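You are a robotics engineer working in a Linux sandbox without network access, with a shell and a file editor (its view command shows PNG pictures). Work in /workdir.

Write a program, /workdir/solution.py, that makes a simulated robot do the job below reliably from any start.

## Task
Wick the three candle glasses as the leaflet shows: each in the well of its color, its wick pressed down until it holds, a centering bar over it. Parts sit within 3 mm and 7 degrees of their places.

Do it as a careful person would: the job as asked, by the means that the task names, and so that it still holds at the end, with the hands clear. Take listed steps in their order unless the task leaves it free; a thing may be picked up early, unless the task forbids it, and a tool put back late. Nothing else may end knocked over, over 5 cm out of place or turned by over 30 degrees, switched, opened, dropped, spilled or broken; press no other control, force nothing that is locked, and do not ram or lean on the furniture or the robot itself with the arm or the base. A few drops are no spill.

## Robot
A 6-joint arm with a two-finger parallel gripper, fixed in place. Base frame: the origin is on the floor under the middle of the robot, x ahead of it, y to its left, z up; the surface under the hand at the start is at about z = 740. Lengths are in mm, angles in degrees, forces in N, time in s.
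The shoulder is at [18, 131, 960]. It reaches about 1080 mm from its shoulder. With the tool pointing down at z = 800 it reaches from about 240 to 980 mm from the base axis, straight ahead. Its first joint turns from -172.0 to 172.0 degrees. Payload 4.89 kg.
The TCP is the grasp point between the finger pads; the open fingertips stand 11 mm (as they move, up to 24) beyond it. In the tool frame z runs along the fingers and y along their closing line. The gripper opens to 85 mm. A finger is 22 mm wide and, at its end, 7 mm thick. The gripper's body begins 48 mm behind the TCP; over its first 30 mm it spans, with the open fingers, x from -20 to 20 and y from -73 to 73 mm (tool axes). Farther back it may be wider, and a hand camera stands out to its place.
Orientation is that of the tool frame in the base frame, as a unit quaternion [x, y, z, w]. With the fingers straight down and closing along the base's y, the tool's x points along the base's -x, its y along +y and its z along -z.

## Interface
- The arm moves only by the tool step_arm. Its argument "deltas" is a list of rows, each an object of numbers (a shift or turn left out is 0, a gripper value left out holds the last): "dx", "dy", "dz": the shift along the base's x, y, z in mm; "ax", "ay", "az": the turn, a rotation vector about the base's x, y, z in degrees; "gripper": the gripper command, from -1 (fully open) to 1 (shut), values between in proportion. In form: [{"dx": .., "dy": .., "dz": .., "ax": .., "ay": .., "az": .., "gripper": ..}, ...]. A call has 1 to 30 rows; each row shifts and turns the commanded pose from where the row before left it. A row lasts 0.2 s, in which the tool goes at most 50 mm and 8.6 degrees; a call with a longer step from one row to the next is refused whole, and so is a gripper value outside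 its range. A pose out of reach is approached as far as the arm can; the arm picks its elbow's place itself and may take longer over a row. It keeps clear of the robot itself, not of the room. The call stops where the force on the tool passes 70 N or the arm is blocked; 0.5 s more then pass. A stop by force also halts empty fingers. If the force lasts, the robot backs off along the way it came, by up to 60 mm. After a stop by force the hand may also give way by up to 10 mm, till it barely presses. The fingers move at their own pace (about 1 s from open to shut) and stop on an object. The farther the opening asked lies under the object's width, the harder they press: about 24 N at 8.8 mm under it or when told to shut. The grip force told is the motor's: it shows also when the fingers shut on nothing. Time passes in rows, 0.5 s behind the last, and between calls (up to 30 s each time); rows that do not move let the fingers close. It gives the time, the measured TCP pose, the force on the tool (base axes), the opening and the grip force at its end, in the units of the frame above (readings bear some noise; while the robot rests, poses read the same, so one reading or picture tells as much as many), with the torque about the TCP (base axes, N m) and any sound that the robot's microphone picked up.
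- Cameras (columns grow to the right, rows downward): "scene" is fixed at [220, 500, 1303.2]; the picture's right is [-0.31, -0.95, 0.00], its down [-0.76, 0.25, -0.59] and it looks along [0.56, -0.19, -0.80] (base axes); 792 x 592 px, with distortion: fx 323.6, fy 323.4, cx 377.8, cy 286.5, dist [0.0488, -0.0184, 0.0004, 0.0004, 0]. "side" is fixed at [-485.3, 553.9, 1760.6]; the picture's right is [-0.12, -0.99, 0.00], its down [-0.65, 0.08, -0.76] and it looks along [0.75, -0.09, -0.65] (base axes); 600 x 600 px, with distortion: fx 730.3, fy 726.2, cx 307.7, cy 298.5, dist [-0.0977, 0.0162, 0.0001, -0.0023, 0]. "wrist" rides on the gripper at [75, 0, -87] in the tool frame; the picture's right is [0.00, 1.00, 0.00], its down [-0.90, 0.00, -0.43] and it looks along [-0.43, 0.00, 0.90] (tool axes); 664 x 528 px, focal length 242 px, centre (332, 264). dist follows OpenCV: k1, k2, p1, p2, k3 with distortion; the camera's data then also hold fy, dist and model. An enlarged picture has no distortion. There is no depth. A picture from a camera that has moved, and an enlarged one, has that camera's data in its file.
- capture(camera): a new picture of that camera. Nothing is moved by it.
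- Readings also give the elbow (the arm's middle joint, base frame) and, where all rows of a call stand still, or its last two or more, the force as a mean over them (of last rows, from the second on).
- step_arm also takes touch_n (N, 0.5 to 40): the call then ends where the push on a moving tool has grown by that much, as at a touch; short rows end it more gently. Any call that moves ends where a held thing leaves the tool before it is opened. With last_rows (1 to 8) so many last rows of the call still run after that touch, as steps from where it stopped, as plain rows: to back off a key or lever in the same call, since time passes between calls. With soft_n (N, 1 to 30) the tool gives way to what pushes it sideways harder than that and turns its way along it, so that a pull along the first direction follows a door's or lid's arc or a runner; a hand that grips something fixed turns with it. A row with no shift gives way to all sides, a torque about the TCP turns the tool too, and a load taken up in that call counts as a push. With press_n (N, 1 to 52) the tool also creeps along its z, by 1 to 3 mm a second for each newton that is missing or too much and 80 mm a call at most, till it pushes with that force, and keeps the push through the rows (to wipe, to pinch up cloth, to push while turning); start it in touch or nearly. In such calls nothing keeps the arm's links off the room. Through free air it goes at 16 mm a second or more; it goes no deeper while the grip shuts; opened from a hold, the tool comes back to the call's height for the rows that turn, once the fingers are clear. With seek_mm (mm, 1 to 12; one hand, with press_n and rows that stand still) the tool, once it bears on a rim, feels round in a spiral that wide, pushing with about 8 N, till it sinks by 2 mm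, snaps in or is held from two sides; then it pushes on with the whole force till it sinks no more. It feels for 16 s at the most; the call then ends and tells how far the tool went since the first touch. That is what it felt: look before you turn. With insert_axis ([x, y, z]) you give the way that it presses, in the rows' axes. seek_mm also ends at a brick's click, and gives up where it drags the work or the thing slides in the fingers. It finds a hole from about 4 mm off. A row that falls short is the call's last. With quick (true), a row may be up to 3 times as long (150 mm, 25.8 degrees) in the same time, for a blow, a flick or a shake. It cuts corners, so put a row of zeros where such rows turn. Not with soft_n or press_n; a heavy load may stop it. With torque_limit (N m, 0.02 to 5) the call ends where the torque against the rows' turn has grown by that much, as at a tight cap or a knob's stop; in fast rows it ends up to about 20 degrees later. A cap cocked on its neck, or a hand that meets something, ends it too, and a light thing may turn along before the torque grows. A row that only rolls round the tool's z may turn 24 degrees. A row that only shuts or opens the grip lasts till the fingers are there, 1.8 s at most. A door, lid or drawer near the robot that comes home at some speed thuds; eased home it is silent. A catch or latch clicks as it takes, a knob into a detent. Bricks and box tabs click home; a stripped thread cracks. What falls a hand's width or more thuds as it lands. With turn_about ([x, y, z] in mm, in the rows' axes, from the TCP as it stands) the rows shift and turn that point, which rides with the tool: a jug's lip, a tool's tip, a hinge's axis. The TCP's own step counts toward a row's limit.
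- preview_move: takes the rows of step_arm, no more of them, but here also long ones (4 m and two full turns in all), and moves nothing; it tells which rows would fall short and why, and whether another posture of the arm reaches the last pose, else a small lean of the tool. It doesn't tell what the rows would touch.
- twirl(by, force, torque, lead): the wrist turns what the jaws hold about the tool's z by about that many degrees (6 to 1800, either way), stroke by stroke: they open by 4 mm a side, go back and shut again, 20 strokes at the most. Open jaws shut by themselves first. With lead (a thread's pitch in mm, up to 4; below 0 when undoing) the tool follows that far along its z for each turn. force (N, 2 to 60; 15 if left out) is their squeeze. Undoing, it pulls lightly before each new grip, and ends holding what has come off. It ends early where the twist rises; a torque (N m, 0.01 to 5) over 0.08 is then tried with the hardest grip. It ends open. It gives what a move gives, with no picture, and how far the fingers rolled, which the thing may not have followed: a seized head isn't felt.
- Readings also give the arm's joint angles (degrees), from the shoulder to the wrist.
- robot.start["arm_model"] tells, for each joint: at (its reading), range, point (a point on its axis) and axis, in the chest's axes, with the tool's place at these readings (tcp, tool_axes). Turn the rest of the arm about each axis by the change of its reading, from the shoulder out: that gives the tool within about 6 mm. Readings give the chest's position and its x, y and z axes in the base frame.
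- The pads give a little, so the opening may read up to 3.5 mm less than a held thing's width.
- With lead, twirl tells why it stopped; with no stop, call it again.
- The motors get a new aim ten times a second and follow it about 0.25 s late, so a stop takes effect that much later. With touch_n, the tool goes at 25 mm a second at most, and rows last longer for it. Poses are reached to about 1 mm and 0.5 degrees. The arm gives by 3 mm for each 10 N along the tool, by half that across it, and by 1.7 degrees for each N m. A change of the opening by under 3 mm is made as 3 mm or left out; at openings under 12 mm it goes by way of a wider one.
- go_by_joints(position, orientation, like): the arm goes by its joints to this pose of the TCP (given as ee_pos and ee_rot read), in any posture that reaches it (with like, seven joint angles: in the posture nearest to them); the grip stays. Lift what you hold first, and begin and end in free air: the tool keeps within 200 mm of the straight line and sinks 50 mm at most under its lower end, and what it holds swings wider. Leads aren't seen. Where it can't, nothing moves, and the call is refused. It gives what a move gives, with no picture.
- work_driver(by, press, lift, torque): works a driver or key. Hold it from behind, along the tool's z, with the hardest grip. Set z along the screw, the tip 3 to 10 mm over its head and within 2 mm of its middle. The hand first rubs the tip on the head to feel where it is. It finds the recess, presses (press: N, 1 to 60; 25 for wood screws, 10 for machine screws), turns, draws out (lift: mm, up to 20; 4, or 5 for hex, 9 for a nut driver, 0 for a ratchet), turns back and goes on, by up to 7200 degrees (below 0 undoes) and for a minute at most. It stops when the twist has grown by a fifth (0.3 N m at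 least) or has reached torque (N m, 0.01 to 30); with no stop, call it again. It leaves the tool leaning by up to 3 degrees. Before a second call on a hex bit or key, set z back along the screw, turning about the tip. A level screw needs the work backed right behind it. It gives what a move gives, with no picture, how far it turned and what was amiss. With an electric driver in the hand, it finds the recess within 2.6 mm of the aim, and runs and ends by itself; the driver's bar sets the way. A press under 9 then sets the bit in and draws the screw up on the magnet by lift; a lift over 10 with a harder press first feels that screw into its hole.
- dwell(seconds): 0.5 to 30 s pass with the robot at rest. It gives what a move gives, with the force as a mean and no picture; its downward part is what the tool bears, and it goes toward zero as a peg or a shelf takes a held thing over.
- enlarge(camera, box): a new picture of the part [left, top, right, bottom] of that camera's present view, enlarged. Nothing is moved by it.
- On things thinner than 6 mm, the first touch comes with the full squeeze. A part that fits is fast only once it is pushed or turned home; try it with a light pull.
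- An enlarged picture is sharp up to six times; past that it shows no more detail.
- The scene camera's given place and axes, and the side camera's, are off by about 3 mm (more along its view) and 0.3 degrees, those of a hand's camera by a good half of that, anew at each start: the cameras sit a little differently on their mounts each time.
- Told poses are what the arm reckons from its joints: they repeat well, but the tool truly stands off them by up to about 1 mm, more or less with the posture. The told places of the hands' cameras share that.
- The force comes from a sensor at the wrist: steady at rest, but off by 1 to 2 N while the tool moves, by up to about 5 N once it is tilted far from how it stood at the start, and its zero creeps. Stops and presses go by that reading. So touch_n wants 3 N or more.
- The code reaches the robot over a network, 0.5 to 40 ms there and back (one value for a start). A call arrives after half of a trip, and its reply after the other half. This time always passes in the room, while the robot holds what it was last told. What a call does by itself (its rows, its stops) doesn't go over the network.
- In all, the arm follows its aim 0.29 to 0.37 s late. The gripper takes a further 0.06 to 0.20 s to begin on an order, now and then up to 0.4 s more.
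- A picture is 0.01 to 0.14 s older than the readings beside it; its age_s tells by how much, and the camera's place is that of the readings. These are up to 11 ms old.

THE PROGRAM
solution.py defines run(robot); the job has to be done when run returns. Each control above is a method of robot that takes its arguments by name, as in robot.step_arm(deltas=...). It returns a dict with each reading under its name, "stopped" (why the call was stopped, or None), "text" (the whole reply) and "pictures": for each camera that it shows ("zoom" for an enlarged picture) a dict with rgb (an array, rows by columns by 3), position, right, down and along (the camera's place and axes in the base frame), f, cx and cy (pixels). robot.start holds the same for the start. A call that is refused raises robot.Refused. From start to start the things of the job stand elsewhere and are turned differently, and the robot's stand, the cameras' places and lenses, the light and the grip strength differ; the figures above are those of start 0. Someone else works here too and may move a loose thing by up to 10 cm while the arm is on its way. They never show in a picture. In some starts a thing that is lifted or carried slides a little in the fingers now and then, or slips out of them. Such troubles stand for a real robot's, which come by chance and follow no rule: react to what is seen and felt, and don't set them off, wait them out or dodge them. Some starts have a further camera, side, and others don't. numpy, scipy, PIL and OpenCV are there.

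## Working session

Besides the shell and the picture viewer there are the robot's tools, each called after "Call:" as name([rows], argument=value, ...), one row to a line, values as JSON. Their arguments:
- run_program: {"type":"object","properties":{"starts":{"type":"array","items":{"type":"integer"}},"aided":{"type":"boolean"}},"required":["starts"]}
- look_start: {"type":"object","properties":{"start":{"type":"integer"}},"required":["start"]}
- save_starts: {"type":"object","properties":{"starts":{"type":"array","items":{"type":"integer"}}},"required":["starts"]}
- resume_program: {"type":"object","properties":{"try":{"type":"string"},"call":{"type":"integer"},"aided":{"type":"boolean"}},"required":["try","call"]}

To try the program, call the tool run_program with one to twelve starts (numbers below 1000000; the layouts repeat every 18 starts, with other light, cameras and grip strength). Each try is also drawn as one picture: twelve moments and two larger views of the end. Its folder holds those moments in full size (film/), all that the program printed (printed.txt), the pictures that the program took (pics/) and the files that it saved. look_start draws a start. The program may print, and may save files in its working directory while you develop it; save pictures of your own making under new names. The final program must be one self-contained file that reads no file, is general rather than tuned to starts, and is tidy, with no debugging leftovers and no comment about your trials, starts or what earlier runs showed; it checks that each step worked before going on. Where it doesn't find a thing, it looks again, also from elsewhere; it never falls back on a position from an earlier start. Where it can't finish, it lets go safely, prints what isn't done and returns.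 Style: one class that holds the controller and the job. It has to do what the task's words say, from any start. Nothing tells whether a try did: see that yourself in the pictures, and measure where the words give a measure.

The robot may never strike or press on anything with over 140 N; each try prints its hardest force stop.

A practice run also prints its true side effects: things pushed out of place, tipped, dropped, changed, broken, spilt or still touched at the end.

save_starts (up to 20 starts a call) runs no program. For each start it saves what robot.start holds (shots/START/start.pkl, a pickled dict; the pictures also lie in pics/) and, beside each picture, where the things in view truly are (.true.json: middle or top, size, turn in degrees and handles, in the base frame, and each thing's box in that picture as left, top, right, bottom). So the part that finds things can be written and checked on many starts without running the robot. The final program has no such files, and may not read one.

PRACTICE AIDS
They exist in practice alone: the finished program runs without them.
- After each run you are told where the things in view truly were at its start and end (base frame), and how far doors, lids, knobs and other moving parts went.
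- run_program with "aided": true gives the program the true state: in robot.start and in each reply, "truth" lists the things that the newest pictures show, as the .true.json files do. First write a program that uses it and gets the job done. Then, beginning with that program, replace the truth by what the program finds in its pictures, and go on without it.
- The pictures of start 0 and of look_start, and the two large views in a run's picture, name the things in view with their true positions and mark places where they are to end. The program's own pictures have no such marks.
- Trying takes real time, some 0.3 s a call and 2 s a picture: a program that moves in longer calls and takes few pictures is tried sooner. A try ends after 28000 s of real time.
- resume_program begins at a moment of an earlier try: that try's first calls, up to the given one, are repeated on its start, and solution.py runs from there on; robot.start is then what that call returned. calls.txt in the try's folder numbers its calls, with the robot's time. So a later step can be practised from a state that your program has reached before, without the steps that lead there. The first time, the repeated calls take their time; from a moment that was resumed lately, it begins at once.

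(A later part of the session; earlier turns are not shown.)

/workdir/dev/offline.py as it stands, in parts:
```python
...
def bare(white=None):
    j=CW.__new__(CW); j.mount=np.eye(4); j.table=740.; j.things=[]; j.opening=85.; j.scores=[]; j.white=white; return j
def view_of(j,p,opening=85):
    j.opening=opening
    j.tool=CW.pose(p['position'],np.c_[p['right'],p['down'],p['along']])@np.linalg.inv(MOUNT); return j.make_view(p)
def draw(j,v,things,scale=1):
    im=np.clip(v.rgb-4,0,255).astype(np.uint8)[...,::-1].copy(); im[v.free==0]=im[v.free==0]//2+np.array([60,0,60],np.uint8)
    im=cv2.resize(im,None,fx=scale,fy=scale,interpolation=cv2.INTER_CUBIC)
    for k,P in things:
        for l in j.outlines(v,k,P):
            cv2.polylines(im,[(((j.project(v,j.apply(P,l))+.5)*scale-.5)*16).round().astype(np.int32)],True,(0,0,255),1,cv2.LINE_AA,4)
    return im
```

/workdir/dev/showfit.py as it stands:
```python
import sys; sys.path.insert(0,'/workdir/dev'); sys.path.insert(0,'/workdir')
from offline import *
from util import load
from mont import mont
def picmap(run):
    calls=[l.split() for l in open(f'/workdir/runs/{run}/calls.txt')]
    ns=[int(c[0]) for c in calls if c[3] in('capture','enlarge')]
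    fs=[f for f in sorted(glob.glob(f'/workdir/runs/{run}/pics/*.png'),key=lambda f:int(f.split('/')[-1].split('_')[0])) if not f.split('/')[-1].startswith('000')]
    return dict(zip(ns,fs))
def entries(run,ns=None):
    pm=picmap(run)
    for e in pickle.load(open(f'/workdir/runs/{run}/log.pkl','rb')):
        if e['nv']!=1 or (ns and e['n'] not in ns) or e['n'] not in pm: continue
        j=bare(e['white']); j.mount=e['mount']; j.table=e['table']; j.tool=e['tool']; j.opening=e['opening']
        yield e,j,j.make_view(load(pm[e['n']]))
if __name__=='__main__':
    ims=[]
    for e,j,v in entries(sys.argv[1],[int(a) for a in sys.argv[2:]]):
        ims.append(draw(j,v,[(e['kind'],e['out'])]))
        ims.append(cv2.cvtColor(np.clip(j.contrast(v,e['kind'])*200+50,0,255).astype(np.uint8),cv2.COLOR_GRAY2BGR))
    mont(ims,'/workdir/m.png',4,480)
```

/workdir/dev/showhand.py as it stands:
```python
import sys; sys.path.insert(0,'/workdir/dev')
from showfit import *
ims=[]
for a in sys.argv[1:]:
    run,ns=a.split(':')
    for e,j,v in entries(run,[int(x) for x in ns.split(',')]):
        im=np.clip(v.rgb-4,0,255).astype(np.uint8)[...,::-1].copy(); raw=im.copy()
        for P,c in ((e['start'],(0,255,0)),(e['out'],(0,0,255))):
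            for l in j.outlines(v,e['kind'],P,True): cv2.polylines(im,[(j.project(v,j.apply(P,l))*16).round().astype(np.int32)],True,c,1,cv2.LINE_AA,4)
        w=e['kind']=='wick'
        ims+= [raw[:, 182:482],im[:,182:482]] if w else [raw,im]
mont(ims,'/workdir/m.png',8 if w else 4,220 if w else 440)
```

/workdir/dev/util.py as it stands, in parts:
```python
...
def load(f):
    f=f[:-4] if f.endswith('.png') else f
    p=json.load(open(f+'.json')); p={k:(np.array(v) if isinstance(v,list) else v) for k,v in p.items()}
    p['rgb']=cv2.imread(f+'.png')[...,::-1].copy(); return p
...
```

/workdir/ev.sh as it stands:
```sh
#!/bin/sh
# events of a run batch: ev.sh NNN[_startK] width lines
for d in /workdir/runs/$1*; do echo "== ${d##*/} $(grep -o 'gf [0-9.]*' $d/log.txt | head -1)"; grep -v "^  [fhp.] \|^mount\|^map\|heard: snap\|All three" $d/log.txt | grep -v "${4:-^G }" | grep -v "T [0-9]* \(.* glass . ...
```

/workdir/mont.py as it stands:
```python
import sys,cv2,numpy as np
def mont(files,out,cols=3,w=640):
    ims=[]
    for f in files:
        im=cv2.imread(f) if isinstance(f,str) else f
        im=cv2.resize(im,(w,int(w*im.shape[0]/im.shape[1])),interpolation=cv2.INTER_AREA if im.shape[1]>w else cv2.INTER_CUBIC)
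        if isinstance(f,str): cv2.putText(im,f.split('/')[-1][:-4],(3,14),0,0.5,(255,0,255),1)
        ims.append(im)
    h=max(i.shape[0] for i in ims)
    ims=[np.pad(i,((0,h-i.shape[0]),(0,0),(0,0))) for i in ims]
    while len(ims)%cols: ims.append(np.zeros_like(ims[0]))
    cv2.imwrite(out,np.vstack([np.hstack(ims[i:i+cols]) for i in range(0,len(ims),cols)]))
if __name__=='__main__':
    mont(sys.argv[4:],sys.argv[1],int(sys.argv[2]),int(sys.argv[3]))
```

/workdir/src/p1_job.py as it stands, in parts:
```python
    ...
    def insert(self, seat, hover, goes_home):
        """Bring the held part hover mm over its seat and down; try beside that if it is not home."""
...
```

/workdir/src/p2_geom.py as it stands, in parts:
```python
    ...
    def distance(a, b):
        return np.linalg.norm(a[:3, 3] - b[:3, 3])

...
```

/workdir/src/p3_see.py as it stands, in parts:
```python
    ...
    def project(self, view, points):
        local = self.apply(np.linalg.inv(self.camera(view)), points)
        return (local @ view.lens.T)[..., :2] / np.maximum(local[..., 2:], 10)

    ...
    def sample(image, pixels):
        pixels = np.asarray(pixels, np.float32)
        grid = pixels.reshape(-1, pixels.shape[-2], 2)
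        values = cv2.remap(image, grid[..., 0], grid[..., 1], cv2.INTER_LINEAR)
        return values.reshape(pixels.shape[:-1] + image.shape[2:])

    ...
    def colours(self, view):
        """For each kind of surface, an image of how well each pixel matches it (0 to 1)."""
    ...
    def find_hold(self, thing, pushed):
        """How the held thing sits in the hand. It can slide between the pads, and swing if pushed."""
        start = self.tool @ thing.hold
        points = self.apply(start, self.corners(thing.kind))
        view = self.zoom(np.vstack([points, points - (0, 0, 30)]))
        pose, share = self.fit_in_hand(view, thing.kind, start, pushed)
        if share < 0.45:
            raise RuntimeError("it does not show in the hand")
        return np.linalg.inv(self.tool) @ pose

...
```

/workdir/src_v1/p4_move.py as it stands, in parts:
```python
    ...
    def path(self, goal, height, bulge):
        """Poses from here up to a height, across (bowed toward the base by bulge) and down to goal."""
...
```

Call:
run_program(starts=[1015,410,109,407,408,106,1013,1011], aided=true)

```text
start 1015: the program ran to its end; ended at 860 s after 475 calls; force stops 0; side effects: none; picture: runs/035_start1015/film.png
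truly, at the start (base frame, mm): yellow candle glass middle [311.0, 892.0, 773.0], turned -140.0 degrees; green candle glass middle [364.0, 544.0, 773.0], turned -99.0 degrees; blue candle glass middle [321.0, 638.0, 773.0], turned 53.0 degrees; centering bar middle [401.0, 428.0, 747.0], turned 67.0 degrees; centering bar middle [804.0, 324.0, 747.0], turned 46.0 degrees; centering bar middle [531.0, 398.0, 747.0], turned 143.0 degrees; candle wick middle [788.0, 464.0, 801.0], turned -41.0 degrees; candle wick middle [833.0, 424.0, 801.0], turned -41.0 degrees; candle wick middle [878.0, 385.0, 801.0], turned -41.0 degrees
truly, at the end (base frame, mm): yellow candle glass middle [481.0, 623.0, 781.0], turned -164.0 degrees; green candle glass middle [551.0, 552.0, 781.0], turned -134.0 degrees; blue candle glass middle [622.0, 481.0, 781.0], turned 15.0 degrees; centering bar middle [552.0, 552.0, 817.0], turned 135.0 degrees; centering bar middle [622.0, 482.0, 817.0], turned -45.0 degrees; centering bar middle [482.0, 623.0, 817.0], turned 135.0 degrees; candle wick middle [481.0, 623.0, 810.0], turned -24.0 degrees; candle wick middle [551.0, 552.0, 810.0], turned -30.0 degrees; candle wick middle [622.0, 481.0, 810.0], turned -35.0 degrees; wicking leaflet middle [593.0, 715.0, 873.0], turned -45.0 degrees; wick stand middle [833.0, 424.0, 749.0], turned -41.0 degrees
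cpu 155 All three glasses are wicked.

start 410: the program ran to its end; ended at 2625 s after 1004 calls; force stops 0; side effects: none; picture: runs/035_start410/film.png
truly, at the start (base frame, mm): yellow candle glass middle [265.0, 511.0, 773.0], turned -169.0 degrees; green candle glass middle [515.0, 616.0, 773.0], turned 174.0 degrees; blue candle glass middle [425.0, 718.0, 773.0], turned -98.0 degrees; centering bar middle [597.0, 331.0, 747.0], turned 120.0 degrees; centering bar middle [613.0, 120.0, 747.0], turned -36.0 degrees; centering bar middle [524.0, 401.0, 747.0], turned 138.0 degrees; candle wick middle [735.0, 455.0, 801.0], turned -62.0 degrees; candle wick middle [763.0, 402.0, 801.0], turned -62.0 degrees; candle wick middle [791.0, 348.0, 801.0], turned -62.0 degrees
truly, at the end (base frame, mm): yellow candle glass middle [410.0, 623.0, 781.0], turned -164.0 degrees; green candle glass middle [481.0, 552.0, 781.0], turned -180.0 degrees; blue candle glass middle [552.0, 481.0, 781.0], turned -103.0 degrees; centering bar middle [597.0, 331.0, 747.0], turned 120.0 degrees; centering bar middle [613.0, 120.0, 747.0], turned -36.0 degrees; centering bar middle [524.0, 401.0, 747.0], turned 138.0 degrees; candle wick middle [631.0, 222.0, 796.0], turned -103.0 degrees; candle wick middle [689.0, 130.0, 796.0], turned -65.0 degrees; candle wick middle [791.0, 348.0, 801.0], turned -62.0 degrees
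cpu 430 Not done: yellow wick, green wick, blue wick, yellow bar, green bar, blue bar.

start 109: the program ran to its end; ended at 783 s after 457 calls; force stops 0; side effects: none; picture: runs/035_start109/film.png
truly, at the start (base frame, mm): yellow candle glass middle [337.0, 737.0, 773.0], turned -48.0 degrees; green candle glass middle [401.0, 848.0, 773.0], turned -152.0 degrees; blue candle glass middle [581.0, 634.0, 773.0], turned 145.0 degrees; centering bar middle [604.0, 287.0, 747.0], turned 135.0 degrees; centering bar middle [453.0, 479.0, 747.0], turned 109.0 degrees; centering bar middle [726.0, 513.0, 747.0], turned 150.0 degrees; candle wick middle [775.0, 382.0, 801.0], turned -45.0 degrees; candle wick middle [817.0, 340.0, 801.0], turned -45.0 degrees; candle wick middle [860.0, 298.0, 801.0], turned -45.0 degrees
truly, at the end (base frame, mm): yellow candle glass middle [480.0, 623.0, 781.0], turned -27.0 degrees; green candle glass middle [551.0, 552.0, 781.0], turned -112.0 degrees; blue candle glass middle [622.0, 481.0, 781.0], turned 149.0 degrees; centering bar middle [622.0, 482.0, 817.0], turned 135.0 degrees; centering bar middle [481.0, 623.0, 817.0], turned 136.0 degrees; centering bar middle [551.0, 553.0, 817.0], turned 135.0 degrees; candle wick middle [480.0, 623.0, 810.0], turned -20.0 degrees; candle wick middle [551.0, 552.0, 810.0], turned -30.0 degrees; candle wick middle [622.0, 481.0, 810.0], turned -37.0 degrees; wicking leaflet middle [771.0, 714.0, 873.0], turned -45.0 degrees; wick stand middle [817.0, 341.0, 749.0], turned -45.0 degrees
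cpu 138 All three glasses are wicked.

start 407: the program ran to its end; ended at 762 s after 447 calls; force stops 0; side effects: none; picture: runs/035_start407/film.png
truly, at the start (base frame, mm): yellow candle glass middle [503.0, 698.0, 773.0], turned -12.0 degrees; green candle glass middle [211.0, 918.0, 773.0], turned 88.0 degrees; blue candle glass middle [292.0, 786.0, 773.0], turned 119.0 degrees; centering bar middle [670.0, 382.0, 747.0], turned -125.0 degrees; centering bar middle [302.0, 510.0, 747.0], turned -151.0 degrees; centering bar middle [494.0, 454.0, 747.0], turned 48.0 degrees; candle wick middle [681.0, 550.0, 801.0], turned -45.0 degrees; candle wick middle [723.0, 507.0, 801.0], turned -45.0 degrees; candle wick middle [765.0, 465.0, 801.0], turned -45.0 degrees
truly, at the end (base frame, mm): yellow candle glass middle [411.0, 693.0, 781.0], turned -9.0 degrees; green candle glass middle [481.0, 622.0, 781.0], turned 90.0 degrees; blue candle glass middle [551.0, 552.0, 781.0], turned 123.0 degrees; centering bar middle [552.0, 552.0, 817.0], turned 135.0 degrees; centering bar middle [482.0, 622.0, 817.0], turned 135.0 degrees; centering bar middle [411.0, 693.0, 817.0], turned 135.0 degrees; candle wick middle [411.0, 693.0, 810.0], turned -21.0 degrees; candle wick middle [481.0, 622.0, 810.0], turned -23.0 degrees; candle wick middle [551.0, 552.0, 810.0], turned -35.0 degrees; wicking leaflet middle [733.0, 726.0, 873.0], turned -40.0 degrees; wick stand middle [723.0, 507.0, 749.0], turned -45.0 degrees
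cpu 138 All three glasses are wicked.

start 408: the program ran to its end; ended at 764 s after 418 calls; force stops 0; side effects: none; picture: runs/035_start408/film.png
truly, at the start (base frame, mm): yellow candle glass middle [419.0, 690.0, 773.0], turned -63.0 degrees; green candle glass middle [298.0, 458.0, 773.0], turned 157.0 degrees; blue candle glass middle [427.0, 322.0, 773.0], turned 78.0 degrees; centering bar middle [643.0, 441.0, 747.0], turned -130.0 degrees; centering bar middle [514.0, 201.0, 747.0], turned -127.0 degrees; centering bar middle [723.0, 364.0, 747.0], turned -150.0 degrees; candle wick middle [716.0, 226.0, 801.0], turned -65.0 degrees; candle wick middle [741.0, 171.0, 801.0], turned -65.0 degrees; candle wick middle [766.0, 117.0, 801.0], turned -65.0 degrees
truly, at the end (base frame, mm): yellow candle glass middle [445.0, 517.0, 781.0], turned -76.0 degrees; green candle glass middle [516.0, 447.0, 781.0], turned 113.0 degrees; blue candle glass middle [587.0, 376.0, 781.0], turned 46.0 degrees; centering bar middle [445.0, 517.0, 817.0], turned -45.0 degrees; centering bar middle [587.0, 376.0, 817.0], turned 135.0 degrees; centering bar middle [516.0, 447.0, 817.0], turned 136.0 degrees; candle wick middle [445.0, 517.0, 810.0], turned -29.0 degrees; candle wick middle [516.0, 447.0, 810.0], turned -38.0 degrees; candle wick middle [587.0, 376.0, 810.0], turned -44.0 degrees; wicking leaflet middle [716.0, 620.0, 873.0], turned -48.0 degrees; wick stand middle [741.0, 171.0, 749.0], turned -65.0 degrees
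cpu 134 All three glasses are wicked.

start 106: the program ran to its end; ended at 847 s after 459 calls; force stops 0; side effects: none; picture: runs/035_start106/film.png
truly, at the start (base frame, mm): yellow candle glass middle [474.0, 641.0, 773.0], turned 34.0 degrees; green candle glass middle [566.0, 800.0, 773.0], turned 105.0 degrees; blue candle glass middle [435.0, 730.0, 773.0], turned 69.0 degrees; centering bar middle [661.0, 450.0, 747.0], turned -20.0 degrees; centering bar middle [607.0, 347.0, 747.0], turned 69.0 degrees; centering bar middle [741.0, 262.0, 747.0], turned -147.0 degrees; candle wick middle [814.0, 434.0, 801.0], turned -54.0 degrees; candle wick middle [849.0, 385.0, 801.0], turned -54.0 degrees; candle wick middle [884.0, 337.0, 801.0], turned -54.0 degrees
truly, at the end (base frame, mm): yellow candle glass middle [587.0, 657.0, 781.0], turned 14.0 degrees; green candle glass middle [657.0, 587.0, 781.0], turned 61.0 degrees; blue candle glass middle [729.0, 517.0, 781.0], turned 21.0 degrees; centering bar middle [586.0, 657.0, 817.0], turned -45.0 degrees; centering bar middle [657.0, 587.0, 817.0], turned 135.0 degrees; centering bar middle [728.0, 517.0, 817.0], turned 136.0 degrees; candle wick middle [587.0, 657.0, 810.0], turned -27.0 degrees; candle wick middle [657.0, 587.0, 810.0], turned -34.0 degrees; candle wick middle [729.0, 517.0, 810.0], turned -42.0 degrees; wicking leaflet middle [891.0, 668.0, 873.0], turned -33.0 degrees; wick stand middle [849.0, 385.0, 749.0], turned -54.0 degrees
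cpu 142 All three glasses are wicked.

start 1013: the program ran to its end; ended at 761 s after 438 calls; force stops 0; side effects: none; picture: runs/035_start1013/film.png
truly, at the start (base frame, mm): yellow candle glass middle [579.0, 656.0, 773.0], turned -130.0 degrees; green candle glass middle [394.0, 732.0, 773.0], turned -101.0 degrees; blue candle glass middle [349.0, 604.0, 773.0], turned 98.0 degrees; centering bar middle [423.0, 420.0, 747.0], turned 43.0 degrees; centering bar middle [545.0, 283.0, 747.0], turned -48.0 degrees; centering bar middle [701.0, 252.0, 747.0], turned 81.0 degrees; candle wick middle [765.0, 395.0, 801.0], turned -35.0 degrees; candle wick middle [814.0, 361.0, 801.0], turned -35.0 degrees; candle wick middle [863.0, 326.0, 801.0], turned -35.0 degrees
truly, at the end (base frame, mm): yellow candle glass middle [480.0, 622.0, 781.0], turned -142.0 degrees; green candle glass middle [552.0, 551.0, 781.0], turned -87.0 degrees; blue candle glass middle [622.0, 481.0, 781.0], turned 49.0 degrees; centering bar middle [480.0, 623.0, 817.0], turned -45.0 degrees; centering bar middle [552.0, 552.0, 817.0], turned -45.0 degrees; centering bar middle [623.0, 482.0, 817.0], turned 135.0 degrees; candle wick middle [480.0, 622.0, 810.0], turned -21.0 degrees; candle wick middle [552.0, 551.0, 810.0], turned -33.0 degrees; candle wick middle [622.0, 481.0, 810.0], turned -27.0 degrees; wicking leaflet middle [730.0, 725.0, 873.0], turned -42.0 degrees; wick stand middle [814.0, 361.0, 749.0], turned -35.0 degrees
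cpu 130 All three glasses are wicked.

start 1011: the program ran to its end; ended at 730 s after 407 calls; force stops 0; side effects: none; picture: runs/035_start1011/film.png
truly, at the start (base frame, mm): yellow candle glass middle [403.0, 639.0, 773.0], turned 138.0 degrees; green candle glass middle [372.0, 448.0, 773.0], turned 134.0 degrees; blue candle glass middle [262.0, 613.0, 773.0], turned -3.0 degrees; centering bar middle [475.0, 328.0, 747.0], turned 16.0 degrees; centering bar middle [404.0, 203.0, 747.0], turned 29.0 degrees; centering bar middle [633.0, 153.0, 747.0], turned 141.0 degrees; candle wick middle [639.0, 267.0, 801.0], turned -32.0 degrees; candle wick middle [691.0, 236.0, 801.0], turned -32.0 degrees; candle wick middle [742.0, 204.0, 801.0], turned -32.0 degrees
truly, at the end (base frame, mm): yellow candle glass middle [445.0, 516.0, 781.0], turned 134.0 degrees; green candle glass middle [516.0, 446.0, 781.0], turned 111.0 degrees; blue candle glass middle [587.0, 375.0, 781.0], turned -57.0 degrees; centering bar middle [445.0, 517.0, 817.0], turned -45.0 degrees; centering bar middle [516.0, 446.0, 817.0], turned -45.0 degrees; centering bar middle [587.0, 375.0, 817.0], turned 135.0 degrees; candle wick middle [445.0, 516.0, 810.0], turned 15.0 degrees; candle wick middle [516.0, 446.0, 810.0], turned -2.0 degrees; candle wick middle [587.0, 375.0, 810.0], turned 1.0 degrees; wicking leaflet middle [712.0, 526.0, 873.0], turned -49.0 degrees; wick stand middle [691.0, 236.0, 749.0], turned -32.0 degrees
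cpu 122 All three glasses are wicked.
```

```bash
cd /workdir && for d in runs/035_*; do echo "== $d"; grep "^leaflet" $d/log.txt; grep "^map" $d/log.txt | grep -o "'leaflet', [^)]*"; done; ./ev.sh 035 150 12 "^G \|first touch\|^leaflet"; echo; grep -n "wick" runs/035_start410/log.txt | cut -c1-170 | head -40
```

```text
== runs/035_start1011
leaflet 3 score 2.08 [635.2 459.8] -50.0
'leaflet', [638, 462]
== runs/035_start1013
leaflet 3 score 1.81 [668.2 654.7] -41.7
'leaflet', [671, 660]
== runs/035_start1015
leaflet 3 score 2.07 [533.9 643.4] -42.1
leaflet 6 score 2.25 [535.7 645.4] -42.8
'leaflet', [536, 645]
== runs/035_start106
leaflet 3 score 1.60 [824.  582.4] -34.0
'leaflet', [836, 589]
== runs/035_start109
leaflet 3 score 1.28 [680.6 508.7] -110.0
leaflet 6 score 1.43 [706.3 649.1] -43.3
'leaflet', [706, 649]
== runs/035_start407
leaflet 3 score 1.63 [651.5 681.8] -40.5
'leaflet', [676, 659]
== runs/035_start408
leaflet 3 score 2.05 [640.5 556.5] -48.2
'leaflet', [645, 560]
== runs/035_start410
leaflet 3 score 1.21 [658.5 603.6] -49.6
leaflet 6 score 1.49 [604.7 666.8] -46.9
'leaflet', [605, 667]
== 035_start1011 gf 23.8
== 035_start1013 gf 26.5
    T 102 blue glass [273.0, 589.0, 773.0] tilt 0 yaw 98.0
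blue glass: it is not where it was
== 035_start1015 gf 27.1
  SLID 41 yellow t 100 q 0.87 at [312. 893. 740.] moved [  0.7   0.3 -29.6] 0.0 deg est-true [ 0.5  1.3 -0.7] tilt 0 yaw -142.0 w 53.9 gf 27.1
  SLID 91 green t 192 q 0.84 at [427. 546. 740.] moved [  0.2  -1.1 -30.5] 0.2 deg est-true [ 1.3  1.3 -0.2] tilt 1 yaw -98.0 w 53.2 gf 26.4
    T 120 blue glass [300.0, 698.0, 773.0] tilt 0 yaw 52.0
blue glass: it is not where it was
  SLID 197 wick t 381 q 0.90 at [629. 386. 773.] moved [-1.2 -1.   3.1] 0.0 deg est-true [ 0.3 -0.7  2.7] tilt 0 yaw -36.0 w 2.9 gf 23.0
  SLID 257 wick t 487 q 0.83 at [678. 344. 773.] moved [-1.6 -0.3  3.2] 0.0 deg est-true [-0.   0.5  3.2] tilt 0 yaw -40.0 w 2.9 gf 22.5
  SLID 263 wick t 498 q 0.92 at [611. 398. 765.] moved [ 1.9  1.1 -4.3] 0.2 deg est-true [ 1.   1.6 -1.6] tilt 0 yaw -36.0 w 2.9 gf 23.0
== 035_start106 gf 38.7
  SLID 162 wick t 305 q 0.68 at [814. 435. 742.] moved [  1.7   1.1 -32.4] 0.0 deg est-true [ 0.1  0.4 -5. ] tilt 0 yaw -51.0 w 2.9 gf 34.5
  ! 305 ['stopped in row 4: the held thing left the tool; the commanded pose is '] [542.3, 489.5, 798.2] 0.0 [0.6, -0.2, -0.2]
yellow bar: it slipped out of the fingers
    T 309 centering bar [580.0, 471.0, 747.0] tilt 0 yaw -10.0
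R 315 bar r 170 q 0.75 mid [579.3 471.6 745.7] tilt 1 est-true [-0.7  0.6 -1.3] tilt 0 yaw -10.0
R 322 bar r 70 q 0.98 mid [579.5 471.3 745.4] tilt 0 est-true [-0.5  0.3 -1.6] tilt 0 yaw -10.0
== 035_start109 gf 37.9
== 035_start407 gf 25.3
    T 116 blue glass [235.0, 737.0, 773.0] tilt 0 yaw 120.0
blue glass: it is not where it was
== 035_start408 gf 40.9
== 035_start410 gf 27.2
  SLID 46 yellow t 110 q 0.86 at [361. 585. 765.] moved [ 0.3  0.7 -3.5] 0.5 deg est-true [ 0.6  0.8 -1.8] tilt 0 yaw -166.0 w 53.2 gf 26.1
yellow wick: it does not show in the hand
    T 192 wick [631.0, 222.0, 796.0] tilt 0 yaw -103.0
R 198 wick r 170 q 0.38 mid [782.7 347.  810.6] tilt 8 est-true [-8.3 -1.   9.6] tilt 0 yaw -62.0
R 205 wick r 70 q 0.45 mid [790.4 348.9 810.3] tilt 0 est-true [-0.6  0.9  9.3] tilt 0 yaw -62.0
R 221 wick r 170 q 0.33 mid [630.8 223.2 793.1] tilt 0 est-true [-0.2  1.2 -2.9] tilt 0 yaw -103.0
R 228 wick r 70 q 0.26 mid [629.9 222.8 796.2] tilt 1 est-true [-1.1  0.8  0.2] tilt 0 yaw -103.0
R 244 wick r 170 q 0.34 mid [753.9 339.9 796.5] tilt 44 est-true [-37.1  -8.1  -4.5] tilt 0 yaw -62.0
R 251 wick r 70 q 0.48 mid [762.1 401.7 810.5] tilt 2 est-true [-0.9 -0.3  9.5] tilt 0 yaw -62.0
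  SLID 262 wick t 543 q 0.85 at [762. 402. 777.] moved [ 0.5  0.3 -7.9] 0.0 deg est-true [-1.2  0.4  0.8] tilt 1 yaw -62.0 w 3.2 gf 22.9
yellow wick: it does not show in the hand
    T 293 wick [691.0, 132.0, 796.0] tilt 0 yaw -50.0

53:G 146 t 268.3 wick [734.7 456.  745.2] lean 0 roll -3 open 23
55:  h 154 wick t 279 q 0.71 at [734. 456. 776.] moved [-0.3  0.6  0.6] 0.3 deg est-true [ 0.2  1.  -0.3] tilt 0 yaw -62.0 w 3.2 gf 22.8
56:  h 156 wick t 283 q 0.78 at [717. 480. 768.] moved [ 0.1  1.  -0.9] 0.3 deg est-true [ 0.5  0.8 -2.1] tilt 0 yaw -61.0 w 3.2 gf 22.8
57:  h 158 wick t 287 q 0.51 at [698. 503. 768.] moved [ 0.1  0.9 -0.9] 0.3 deg est-true [-0.1  1.  -2.1] tilt 0 yaw -59.0 w 3.2 gf 22.4
58:  h 160 wick t 290 q 0.71 at [679. 525. 769.] moved [-0.3  0.9 -0.4] 0.3 deg est-true [-0.3  0.7 -1.9] tilt 0 yaw -58.0 w 3.2 gf 22.3
59:  h 162 wick t 294 q 0.75 at [659. 545. 768.] moved [-0.2  0.8 -0.8] 0.3 deg est-true [ 0.5  0.6 -1.2] tilt 0 yaw -56.0 w 3.2 gf 22.6
60:  h 164 wick t 297 q 0.25 at [638. 563. 769.] moved [-0.1  0.4 -0.9] 0.2 deg est-true [ 0.7  0.6 -1.8] tilt 0 yaw -54.0 w 3.2 gf 22.8
61:yellow wick: it does not show in the hand
66:    T 192 wick [631.0, 222.0, 796.0] tilt 0 yaw -103.0
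67:R 198 wick r 170 q 0.38 mid [782.7 347.  810.6] tilt 8 est-true [-8.3 -1.   9.6] tilt 0 yaw -62.0
68:R 205 wick r 70 q 0.45 mid [790.4 348.9 810.3] tilt 0 est-true [-0.6  0.9  9.3] tilt 0 yaw -62.0
69:R 221 wick r 170 q 0.33 mid [630.8 223.2 793.1] tilt 0 est-true [-0.2  1.2 -2.9] tilt 0 yaw -103.0
70:R 228 wick r 70 q 0.26 mid [629.9 222.8 796.2] tilt 1 est-true [-1.1  0.8  0.2] tilt 0 yaw -103.0
71:R 244 wick r 170 q 0.34 mid [753.9 339.9 796.5] tilt 44 est-true [-37.1  -8.1  -4.5] tilt 0 yaw -62.0
72:R 251 wick r 70 q 0.48 mid [762.1 401.7 810.5] tilt 2 est-true [-0.9 -0.3  9.5] tilt 0 yaw -62.0
73:G 251 t 521.1 wick [762.9 402.9 755. ] lean 1 roll 4 open 23
74:  f 253 wick 3 q 0.63 [761.8 402.  755. ] moved [-1.2 -0.9  0. ] est-true [-2.6 -0.7  9.5] tilt 0 yaw -62.0
75:  SLID 262 wick t 543 q 0.85 at [762. 402. 777.] moved [ 0.5  0.3 -7.9] 0.0 deg est-true [-1.2  0.4  0.8] tilt 1 yaw -62.0 w 3.2 gf 22.9
76:  h 264 wick t 549 q 0.31 at [762. 402. 860.] moved [ 0.3  0.2 -0. ] 0.0 deg est-true [-1.5  0.8  1.1] tilt 1 yaw -63.0 w 3.2 gf 23.2
77:yellow wick: it does not show in the hand
82:    T 293 wick [691.0, 132.0, 796.0] tilt 0 yaw -50.0
83:R 299 wick r 170 q 0.34 mid [691.4 132.1 792.7] tilt 1 est-true [ 0.4  0.1 -3.3] tilt 0 yaw -50.0
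84:R 306 wick r 70 q 0.37 mid [691.5 131.6 795.4] tilt 1 est-true [ 0.5 -0.4 -0.6] tilt 0 yaw -50.0
85:R 322 wick r 170 q 0.36 mid [692.  132.8 792.6] tilt 1 est-true [ 1.   0.8 -3.4] tilt 0 yaw -50.0
86:R 329 wick r 70 q 0.40 mid [691.5 132.5 795.9] tilt 0 est-true [ 0.5  0.5 -0.1] tilt 0 yaw -50.0
87:R 344 wick r 170 q 0.29 mid [624.2 220.3 792.5] tilt 7 est-true [-6.8 -1.7 -3.5] tilt 0 yaw -103.0
88:R 360 wick r 170 q 0.40 mid [629.5 222.1 793.5] tilt 0 est-true [-1.5  0.1 -2.5] tilt 0 yaw -103.0
89:R 367 wick r 70 q 0.32 mid [630.4 222.4 795.8] tilt 1 est-true [-0.6  0.4 -0.2] tilt 0 yaw -103.0
90:yellow wick: it was not found
91:R 384 wick r 170 q 0.30 mid [691.7 131.6 792.1] tilt 1 est-true [ 0.7 -0.4 -3.9] tilt 0 yaw -50.0
92:R 391 wick r 70 q 0.46 mid [691.3 132.1 795.9] tilt 0 est-true [ 0.3  0.1 -0.1] tilt 0 yaw -50.0
93:R 407 wick r 170 q 0.34 mid [627.1 225.6 786.8] tilt 5 est-true [-3.9  3.6 -9.2] tilt 0 yaw -103.0
94:R 414 wick r 70 q 0.24 mid [628.3 224.5 795.8] tilt 3 est-true [-2.7  2.5 -0.2] tilt 0 yaw -103.0
95:R 430 wick r 170 q 0.31 mid [691.6 133.5 792.8] tilt 1 est-true [ 0.6  1.5 -3.2] tilt 0 yaw -50.0
96:R 437 wick r 70 q 0.39 mid [691.1 132.3 795.5] tilt 0 est-true [ 0.1  0.3 -0.5] tilt 0 yaw -50.0
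97:R 453 wick r 170 q 0.24 mid [690.4 134.  792.5] tilt 2 est-true [-0.6  2.  -3.5] tilt 0 yaw -50.0
98:yellow wick: it was not found
99:R 470 wick r 170 q 0.31 mid [691.1 132.2 792.8] tilt 0 est-true [ 0.1  0.2 -3.2] tilt 0 yaw -50.0
100:R 477 wick r 70 q 0.40 mid [691.5 131.7 795.9] tilt 1 est-true [ 0.5 -0.3 -0.1] tilt 0 yaw -50.0
101:R 493 wick r 170 q 0.39 mid [629.6 222.8 793. ] tilt 0 est-true [-1.4  0.8 -3. ] tilt 0 yaw -103.0
```

```bash
cd /workdir && grep -B1 "does not show in the hand" runs/*/log.txt | grep " h \|SLID" | cut -c1-190; rm -f m.png; python3 dev/showhand.py 035_start410:154,158,162,164,262,264
```

```text
runs/035_start410/log.txt-  h 164 wick t 297 q 0.25 at [638. 563. 769.] moved [-0.1  0.4 -0.9] 0.2 deg est-true [ 0.7  0.6 -1.8] tilt 0 yaw -54.0 w 3.2 gf 22.8
runs/035_start410/log.txt-  h 264 wick t 549 q 0.31 at [762. 402. 860.] moved [ 0.3  0.2 -0. ] 0.0 deg est-true [-1.5  0.8  1.1] tilt 1 yaw -63.0 w 3.2 gf 23.2
runs/035_start410/log.txt-  h 816 wick t 2104 q 0.24 at [691. 132. 771.] moved [-0.3 -0.1  1.1] 0.0 deg est-true [ 2.2  0.9 -4.9] tilt 0 yaw -44.0 w 2.8 gf 23.4
```

View /workdir/m.png

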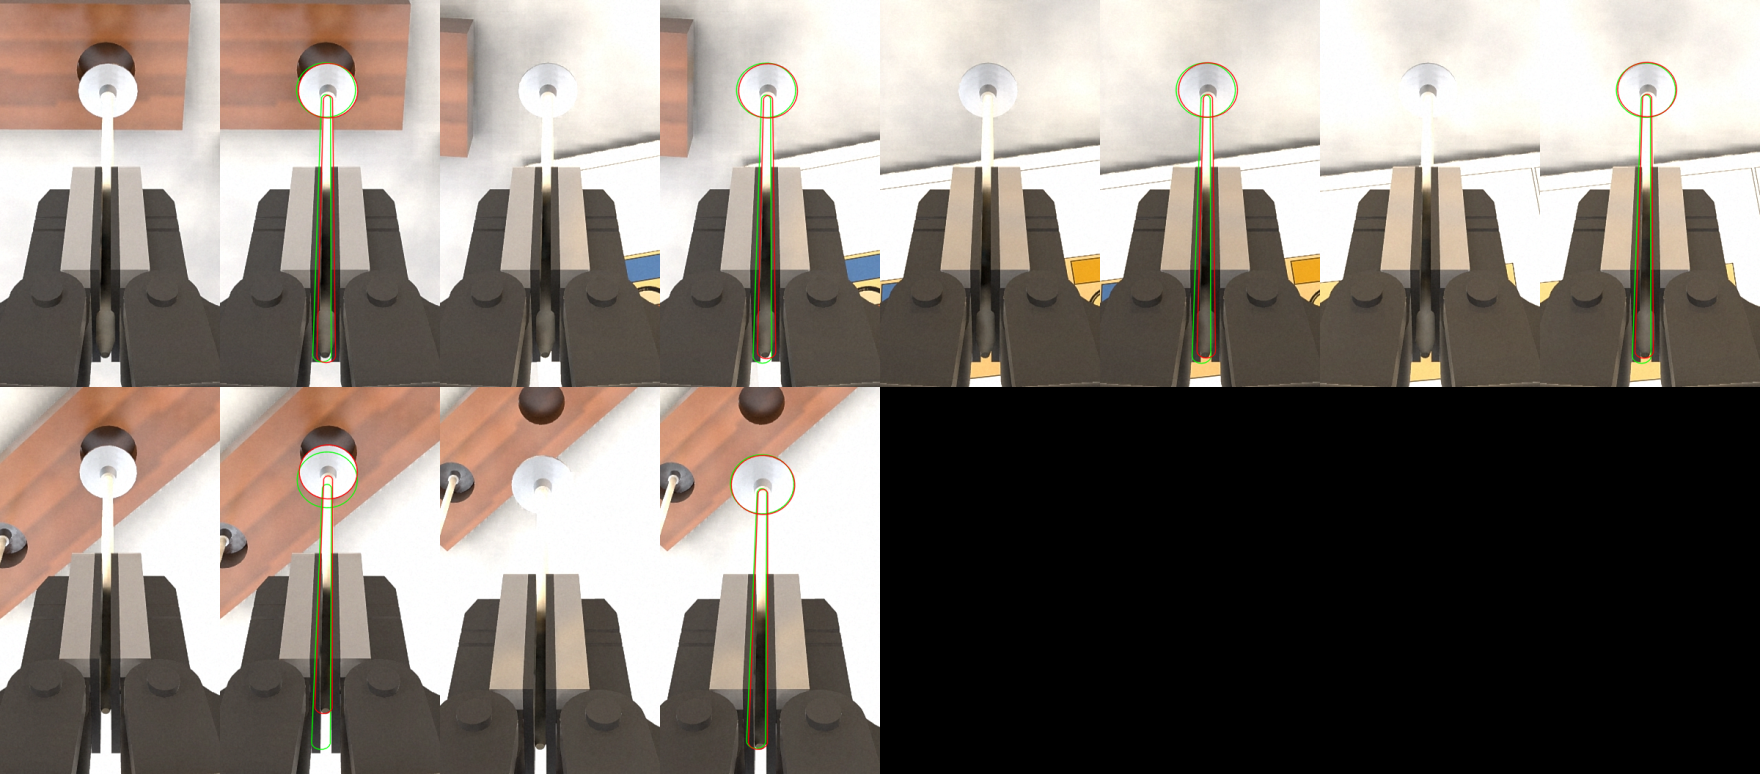

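```bash
cd /workdir && python3 - <<'E'
p='/workdir/src/p3_see.py'; s=open(p).read()
a='''        if share < 0.45:
            raise RuntimeError("it does not show in the hand")'''
assert s.count(a)==1
s=s.replace(a,'''        if share < 0.45 and (pushed or self.distance(pose, start) > 3):
            raise RuntimeError("it does not show in the hand")''')
open(p,'w').write(s)
E
./mk.sh; P=runs/034_start1015/pics; Q=runs/034_start1013/pics; ls $Q | grep wrist.png | tr '\n' ' '; ls $Q | grep png | tail -62 | tr '\n' ' '
```

```text
000_wrist.png 004_wrist.png 007_wrist.png 009_wrist.png 012_wrist.png 019_wrist.png 025_wrist.png 032_wrist.png 069_wrist.png 120_wrist.png 170_wrist.png 233_wrist.png 287_wrist.png 333_wrist.png 347_wrist.png 403_wrist.png 455_wrist.png 301_zoom.png 304_zoom.png 306_zoom.png 308_zoom.png 310_zoom.png 312_zoom.png 314_zoom.png 316_zoom.png 333_wrist.png 335_zoom.png 347_wrist.png 349_zoom.png 351_zoom.png 354_zoom.png 357_zoom.png 359_zoom.png 361_zoom.png 364_zoom.png 372_zoom.png 374_zoom.png 376_zoom.png 378_zoom.png 380_zoom.png 382_zoom.png 385_zoom.png 387_zoom.png 389_zoom.png 401_zoom.png 403_wrist.png 406_zoom.png 416_zoom.png 418_zoom.png 420_zoom.png 422_zoom.png 424_zoom.png 426_zoom.png 429_zoom.png 431_zoom.png 433_zoom.png 435_zoom.png 437_zoom.png 439_zoom.png 441_zoom.png 453_zoom.png 455_wrist.png 457_zoom.png 463_zoom.png 465_zoom.png 467_zoom.png 469_zoom.png 471_zoom.png 473_zoom.png 476_zoom.png 478_zoom.png 480_zoom.png 482_zoom.png 484_zoom.png 486_zoom.png 496_zoom.png 499_zoom.png 501_zoom.png 503_zoom.png 
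```

```bash
cd /workdir && P=runs/034_start1015/pics; Q=runs/034_start1013/pics; rm -f m.png; python3 mont.py m.png 4 450 $Q/333_wrist.png $Q/335_zoom.png $Q/347_wrist.png $Q/349_zoom.png $P/500_wrist.png $P/502_zoom.png $P/513_wrist.png $P/515_zoom.png
```

```text
(no output)
```

View /workdir/m.png

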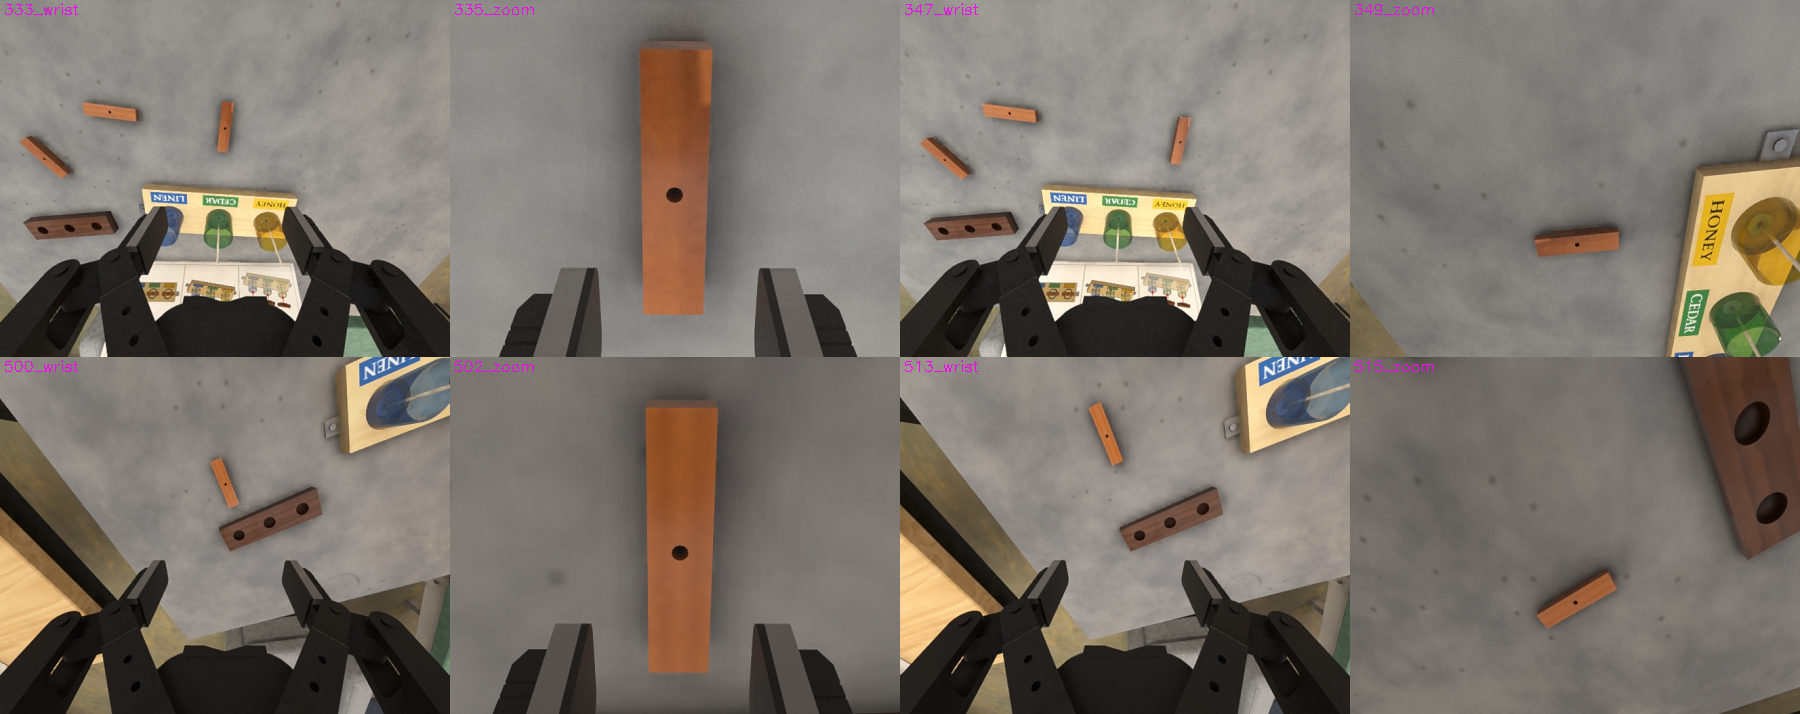

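Call:
run_program(starts=[410], aided=true)

```text
start 410: the program ran to its end; ended at 864 s after 436 calls; force stops 0; side effects: none; picture: runs/036_start410/film.png
truly, at the start (base frame, mm): yellow candle glass middle [265.0, 511.0, 773.0], turned -169.0 degrees; green candle glass middle [515.0, 616.0, 773.0], turned 174.0 degrees; blue candle glass middle [425.0, 718.0, 773.0], turned -98.0 degrees; centering bar middle [597.0, 331.0, 747.0], turned 120.0 degrees; centering bar middle [613.0, 120.0, 747.0], turned -36.0 degrees; centering bar middle [524.0, 401.0, 747.0], turned 138.0 degrees; candle wick middle [735.0, 455.0, 801.0], turned -62.0 degrees; candle wick middle [763.0, 402.0, 801.0], turned -62.0 degrees; candle wick middle [791.0, 348.0, 801.0], turned -62.0 degrees
truly, at the end (base frame, mm): yellow candle glass middle [410.0, 623.0, 781.0], turned -162.0 degrees; green candle glass middle [481.0, 552.0, 781.0], turned -176.0 degrees; blue candle glass middle [551.0, 481.0, 781.0], turned -154.0 degrees; centering bar middle [597.0, 331.0, 747.0], turned 120.0 degrees; centering bar middle [613.0, 120.0, 747.0], turned -36.0 degrees; centering bar middle [524.0, 401.0, 747.0], turned 138.0 degrees; candle wick middle [410.0, 623.0, 810.0], turned -53.0 degrees; candle wick middle [481.0, 552.0, 810.0], turned -23.0 degrees; candle wick middle [551.0, 481.0, 810.0], turned -38.0 degrees; wick stand middle [762.0, 402.0, 749.0], turned -62.0 degrees; wicking leaflet middle [668.0, 734.0, 873.0], turned -46.0 degrees
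cpu 181 Not done: yellow bar, green bar, blue bar.
```

```bash
cd /workdir && grep -v "^  [hp.] " runs/036_start410/log.txt | cut -c1-200 | tail -14; grep "^map" runs/036_start410/log.txt; cat > /tmp/v4.py <<'E'
import sys; sys.path.insert(0,'/workdir/dev')
from showfit import *
run='036_start410'; L=pickle.load(open(f'/workdir/runs/{run}/log.pkl','rb')); e=L[-1]
fs=[f for f in sorted(glob.glob(f'/workdir/runs/{run}/pics/*wrist.png'),key=lambda f:int(f.split('/')[-1].split('_')[0]))]
j=bare(e['white']); print(e['white'],len(fs)); ims=[]
for f in fs[-12:-6]:
    v=view_of(j,load(f)); c=j.colours(v)
    ims+=[draw(j,v,[]),(np.dstack([c['table'],c['yellow'],c['bar']])*255).astype(np.uint8)]
    for p in ((597,331),(613,120),(524,401)):
        px=j.project(v,np.array([[*p,754.]])+[[8,-12,0]]*np.array(p[0]!=613)+[[12,-8,0]]*np.array(p[0]==613)); rgb=j.sample(cv2.GaussianBlur(v.rgb,(0,0),.7),px[None])[0,0]
        if rgb.min()>0:
            r,g,b=np.log(rgb/j.white); u,w=r-(g+b)/2,.866*(g-b); print(f[-14:],p,rgb.round(),'hue %.0f str %.2f'%(np.degrees(np.arctan2(w,u)),np.hypot(u,w)))
mont(ims,'/workdir/m.png',4,480)
E
rm -f m.png; python3 /tmp/v4.py
```

```text
  ! 393 ['heard: snap'] [552.6, 480.9, 834.8] 2.8 [-3.6, -5.7, 17.0]
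    T 398 wick [551.0, 481.0, 810.0] tilt 0 yaw -38.0
yellow bar: it cannot be reached
yellow bar: it cannot be reached
yellow bar: it cannot be reached
yellow bar: it cannot be reached
yellow bar: it cannot be reached
yellow bar: it cannot be reached
yellow bar: it cannot be reached
yellow bar: it cannot be reached
yellow bar: it cannot be reached
yellow bar: it cannot be reached
Stopped: the yellow bar could not be put in place.
Not done: yellow bar, green bar, blue bar.
map [('tray', [481, 552]), ('leaflet', [604, 666]), ('stand', [752, 402]), ('yellow', [264, 511]), ('green', [514, 618]), ('blue', [427, 720]), ('bar', [724, 441])]
[259. 259. 259.] 39
/466_wrist.png (597, 331) [259. 258. 178.] hue 59 str 0.37
/466_wrist.png (613, 120) [258. 258. 187.] hue 60 str 0.32
/466_wrist.png (524, 401) [256. 252. 180.] hue 58 str 0.34
```

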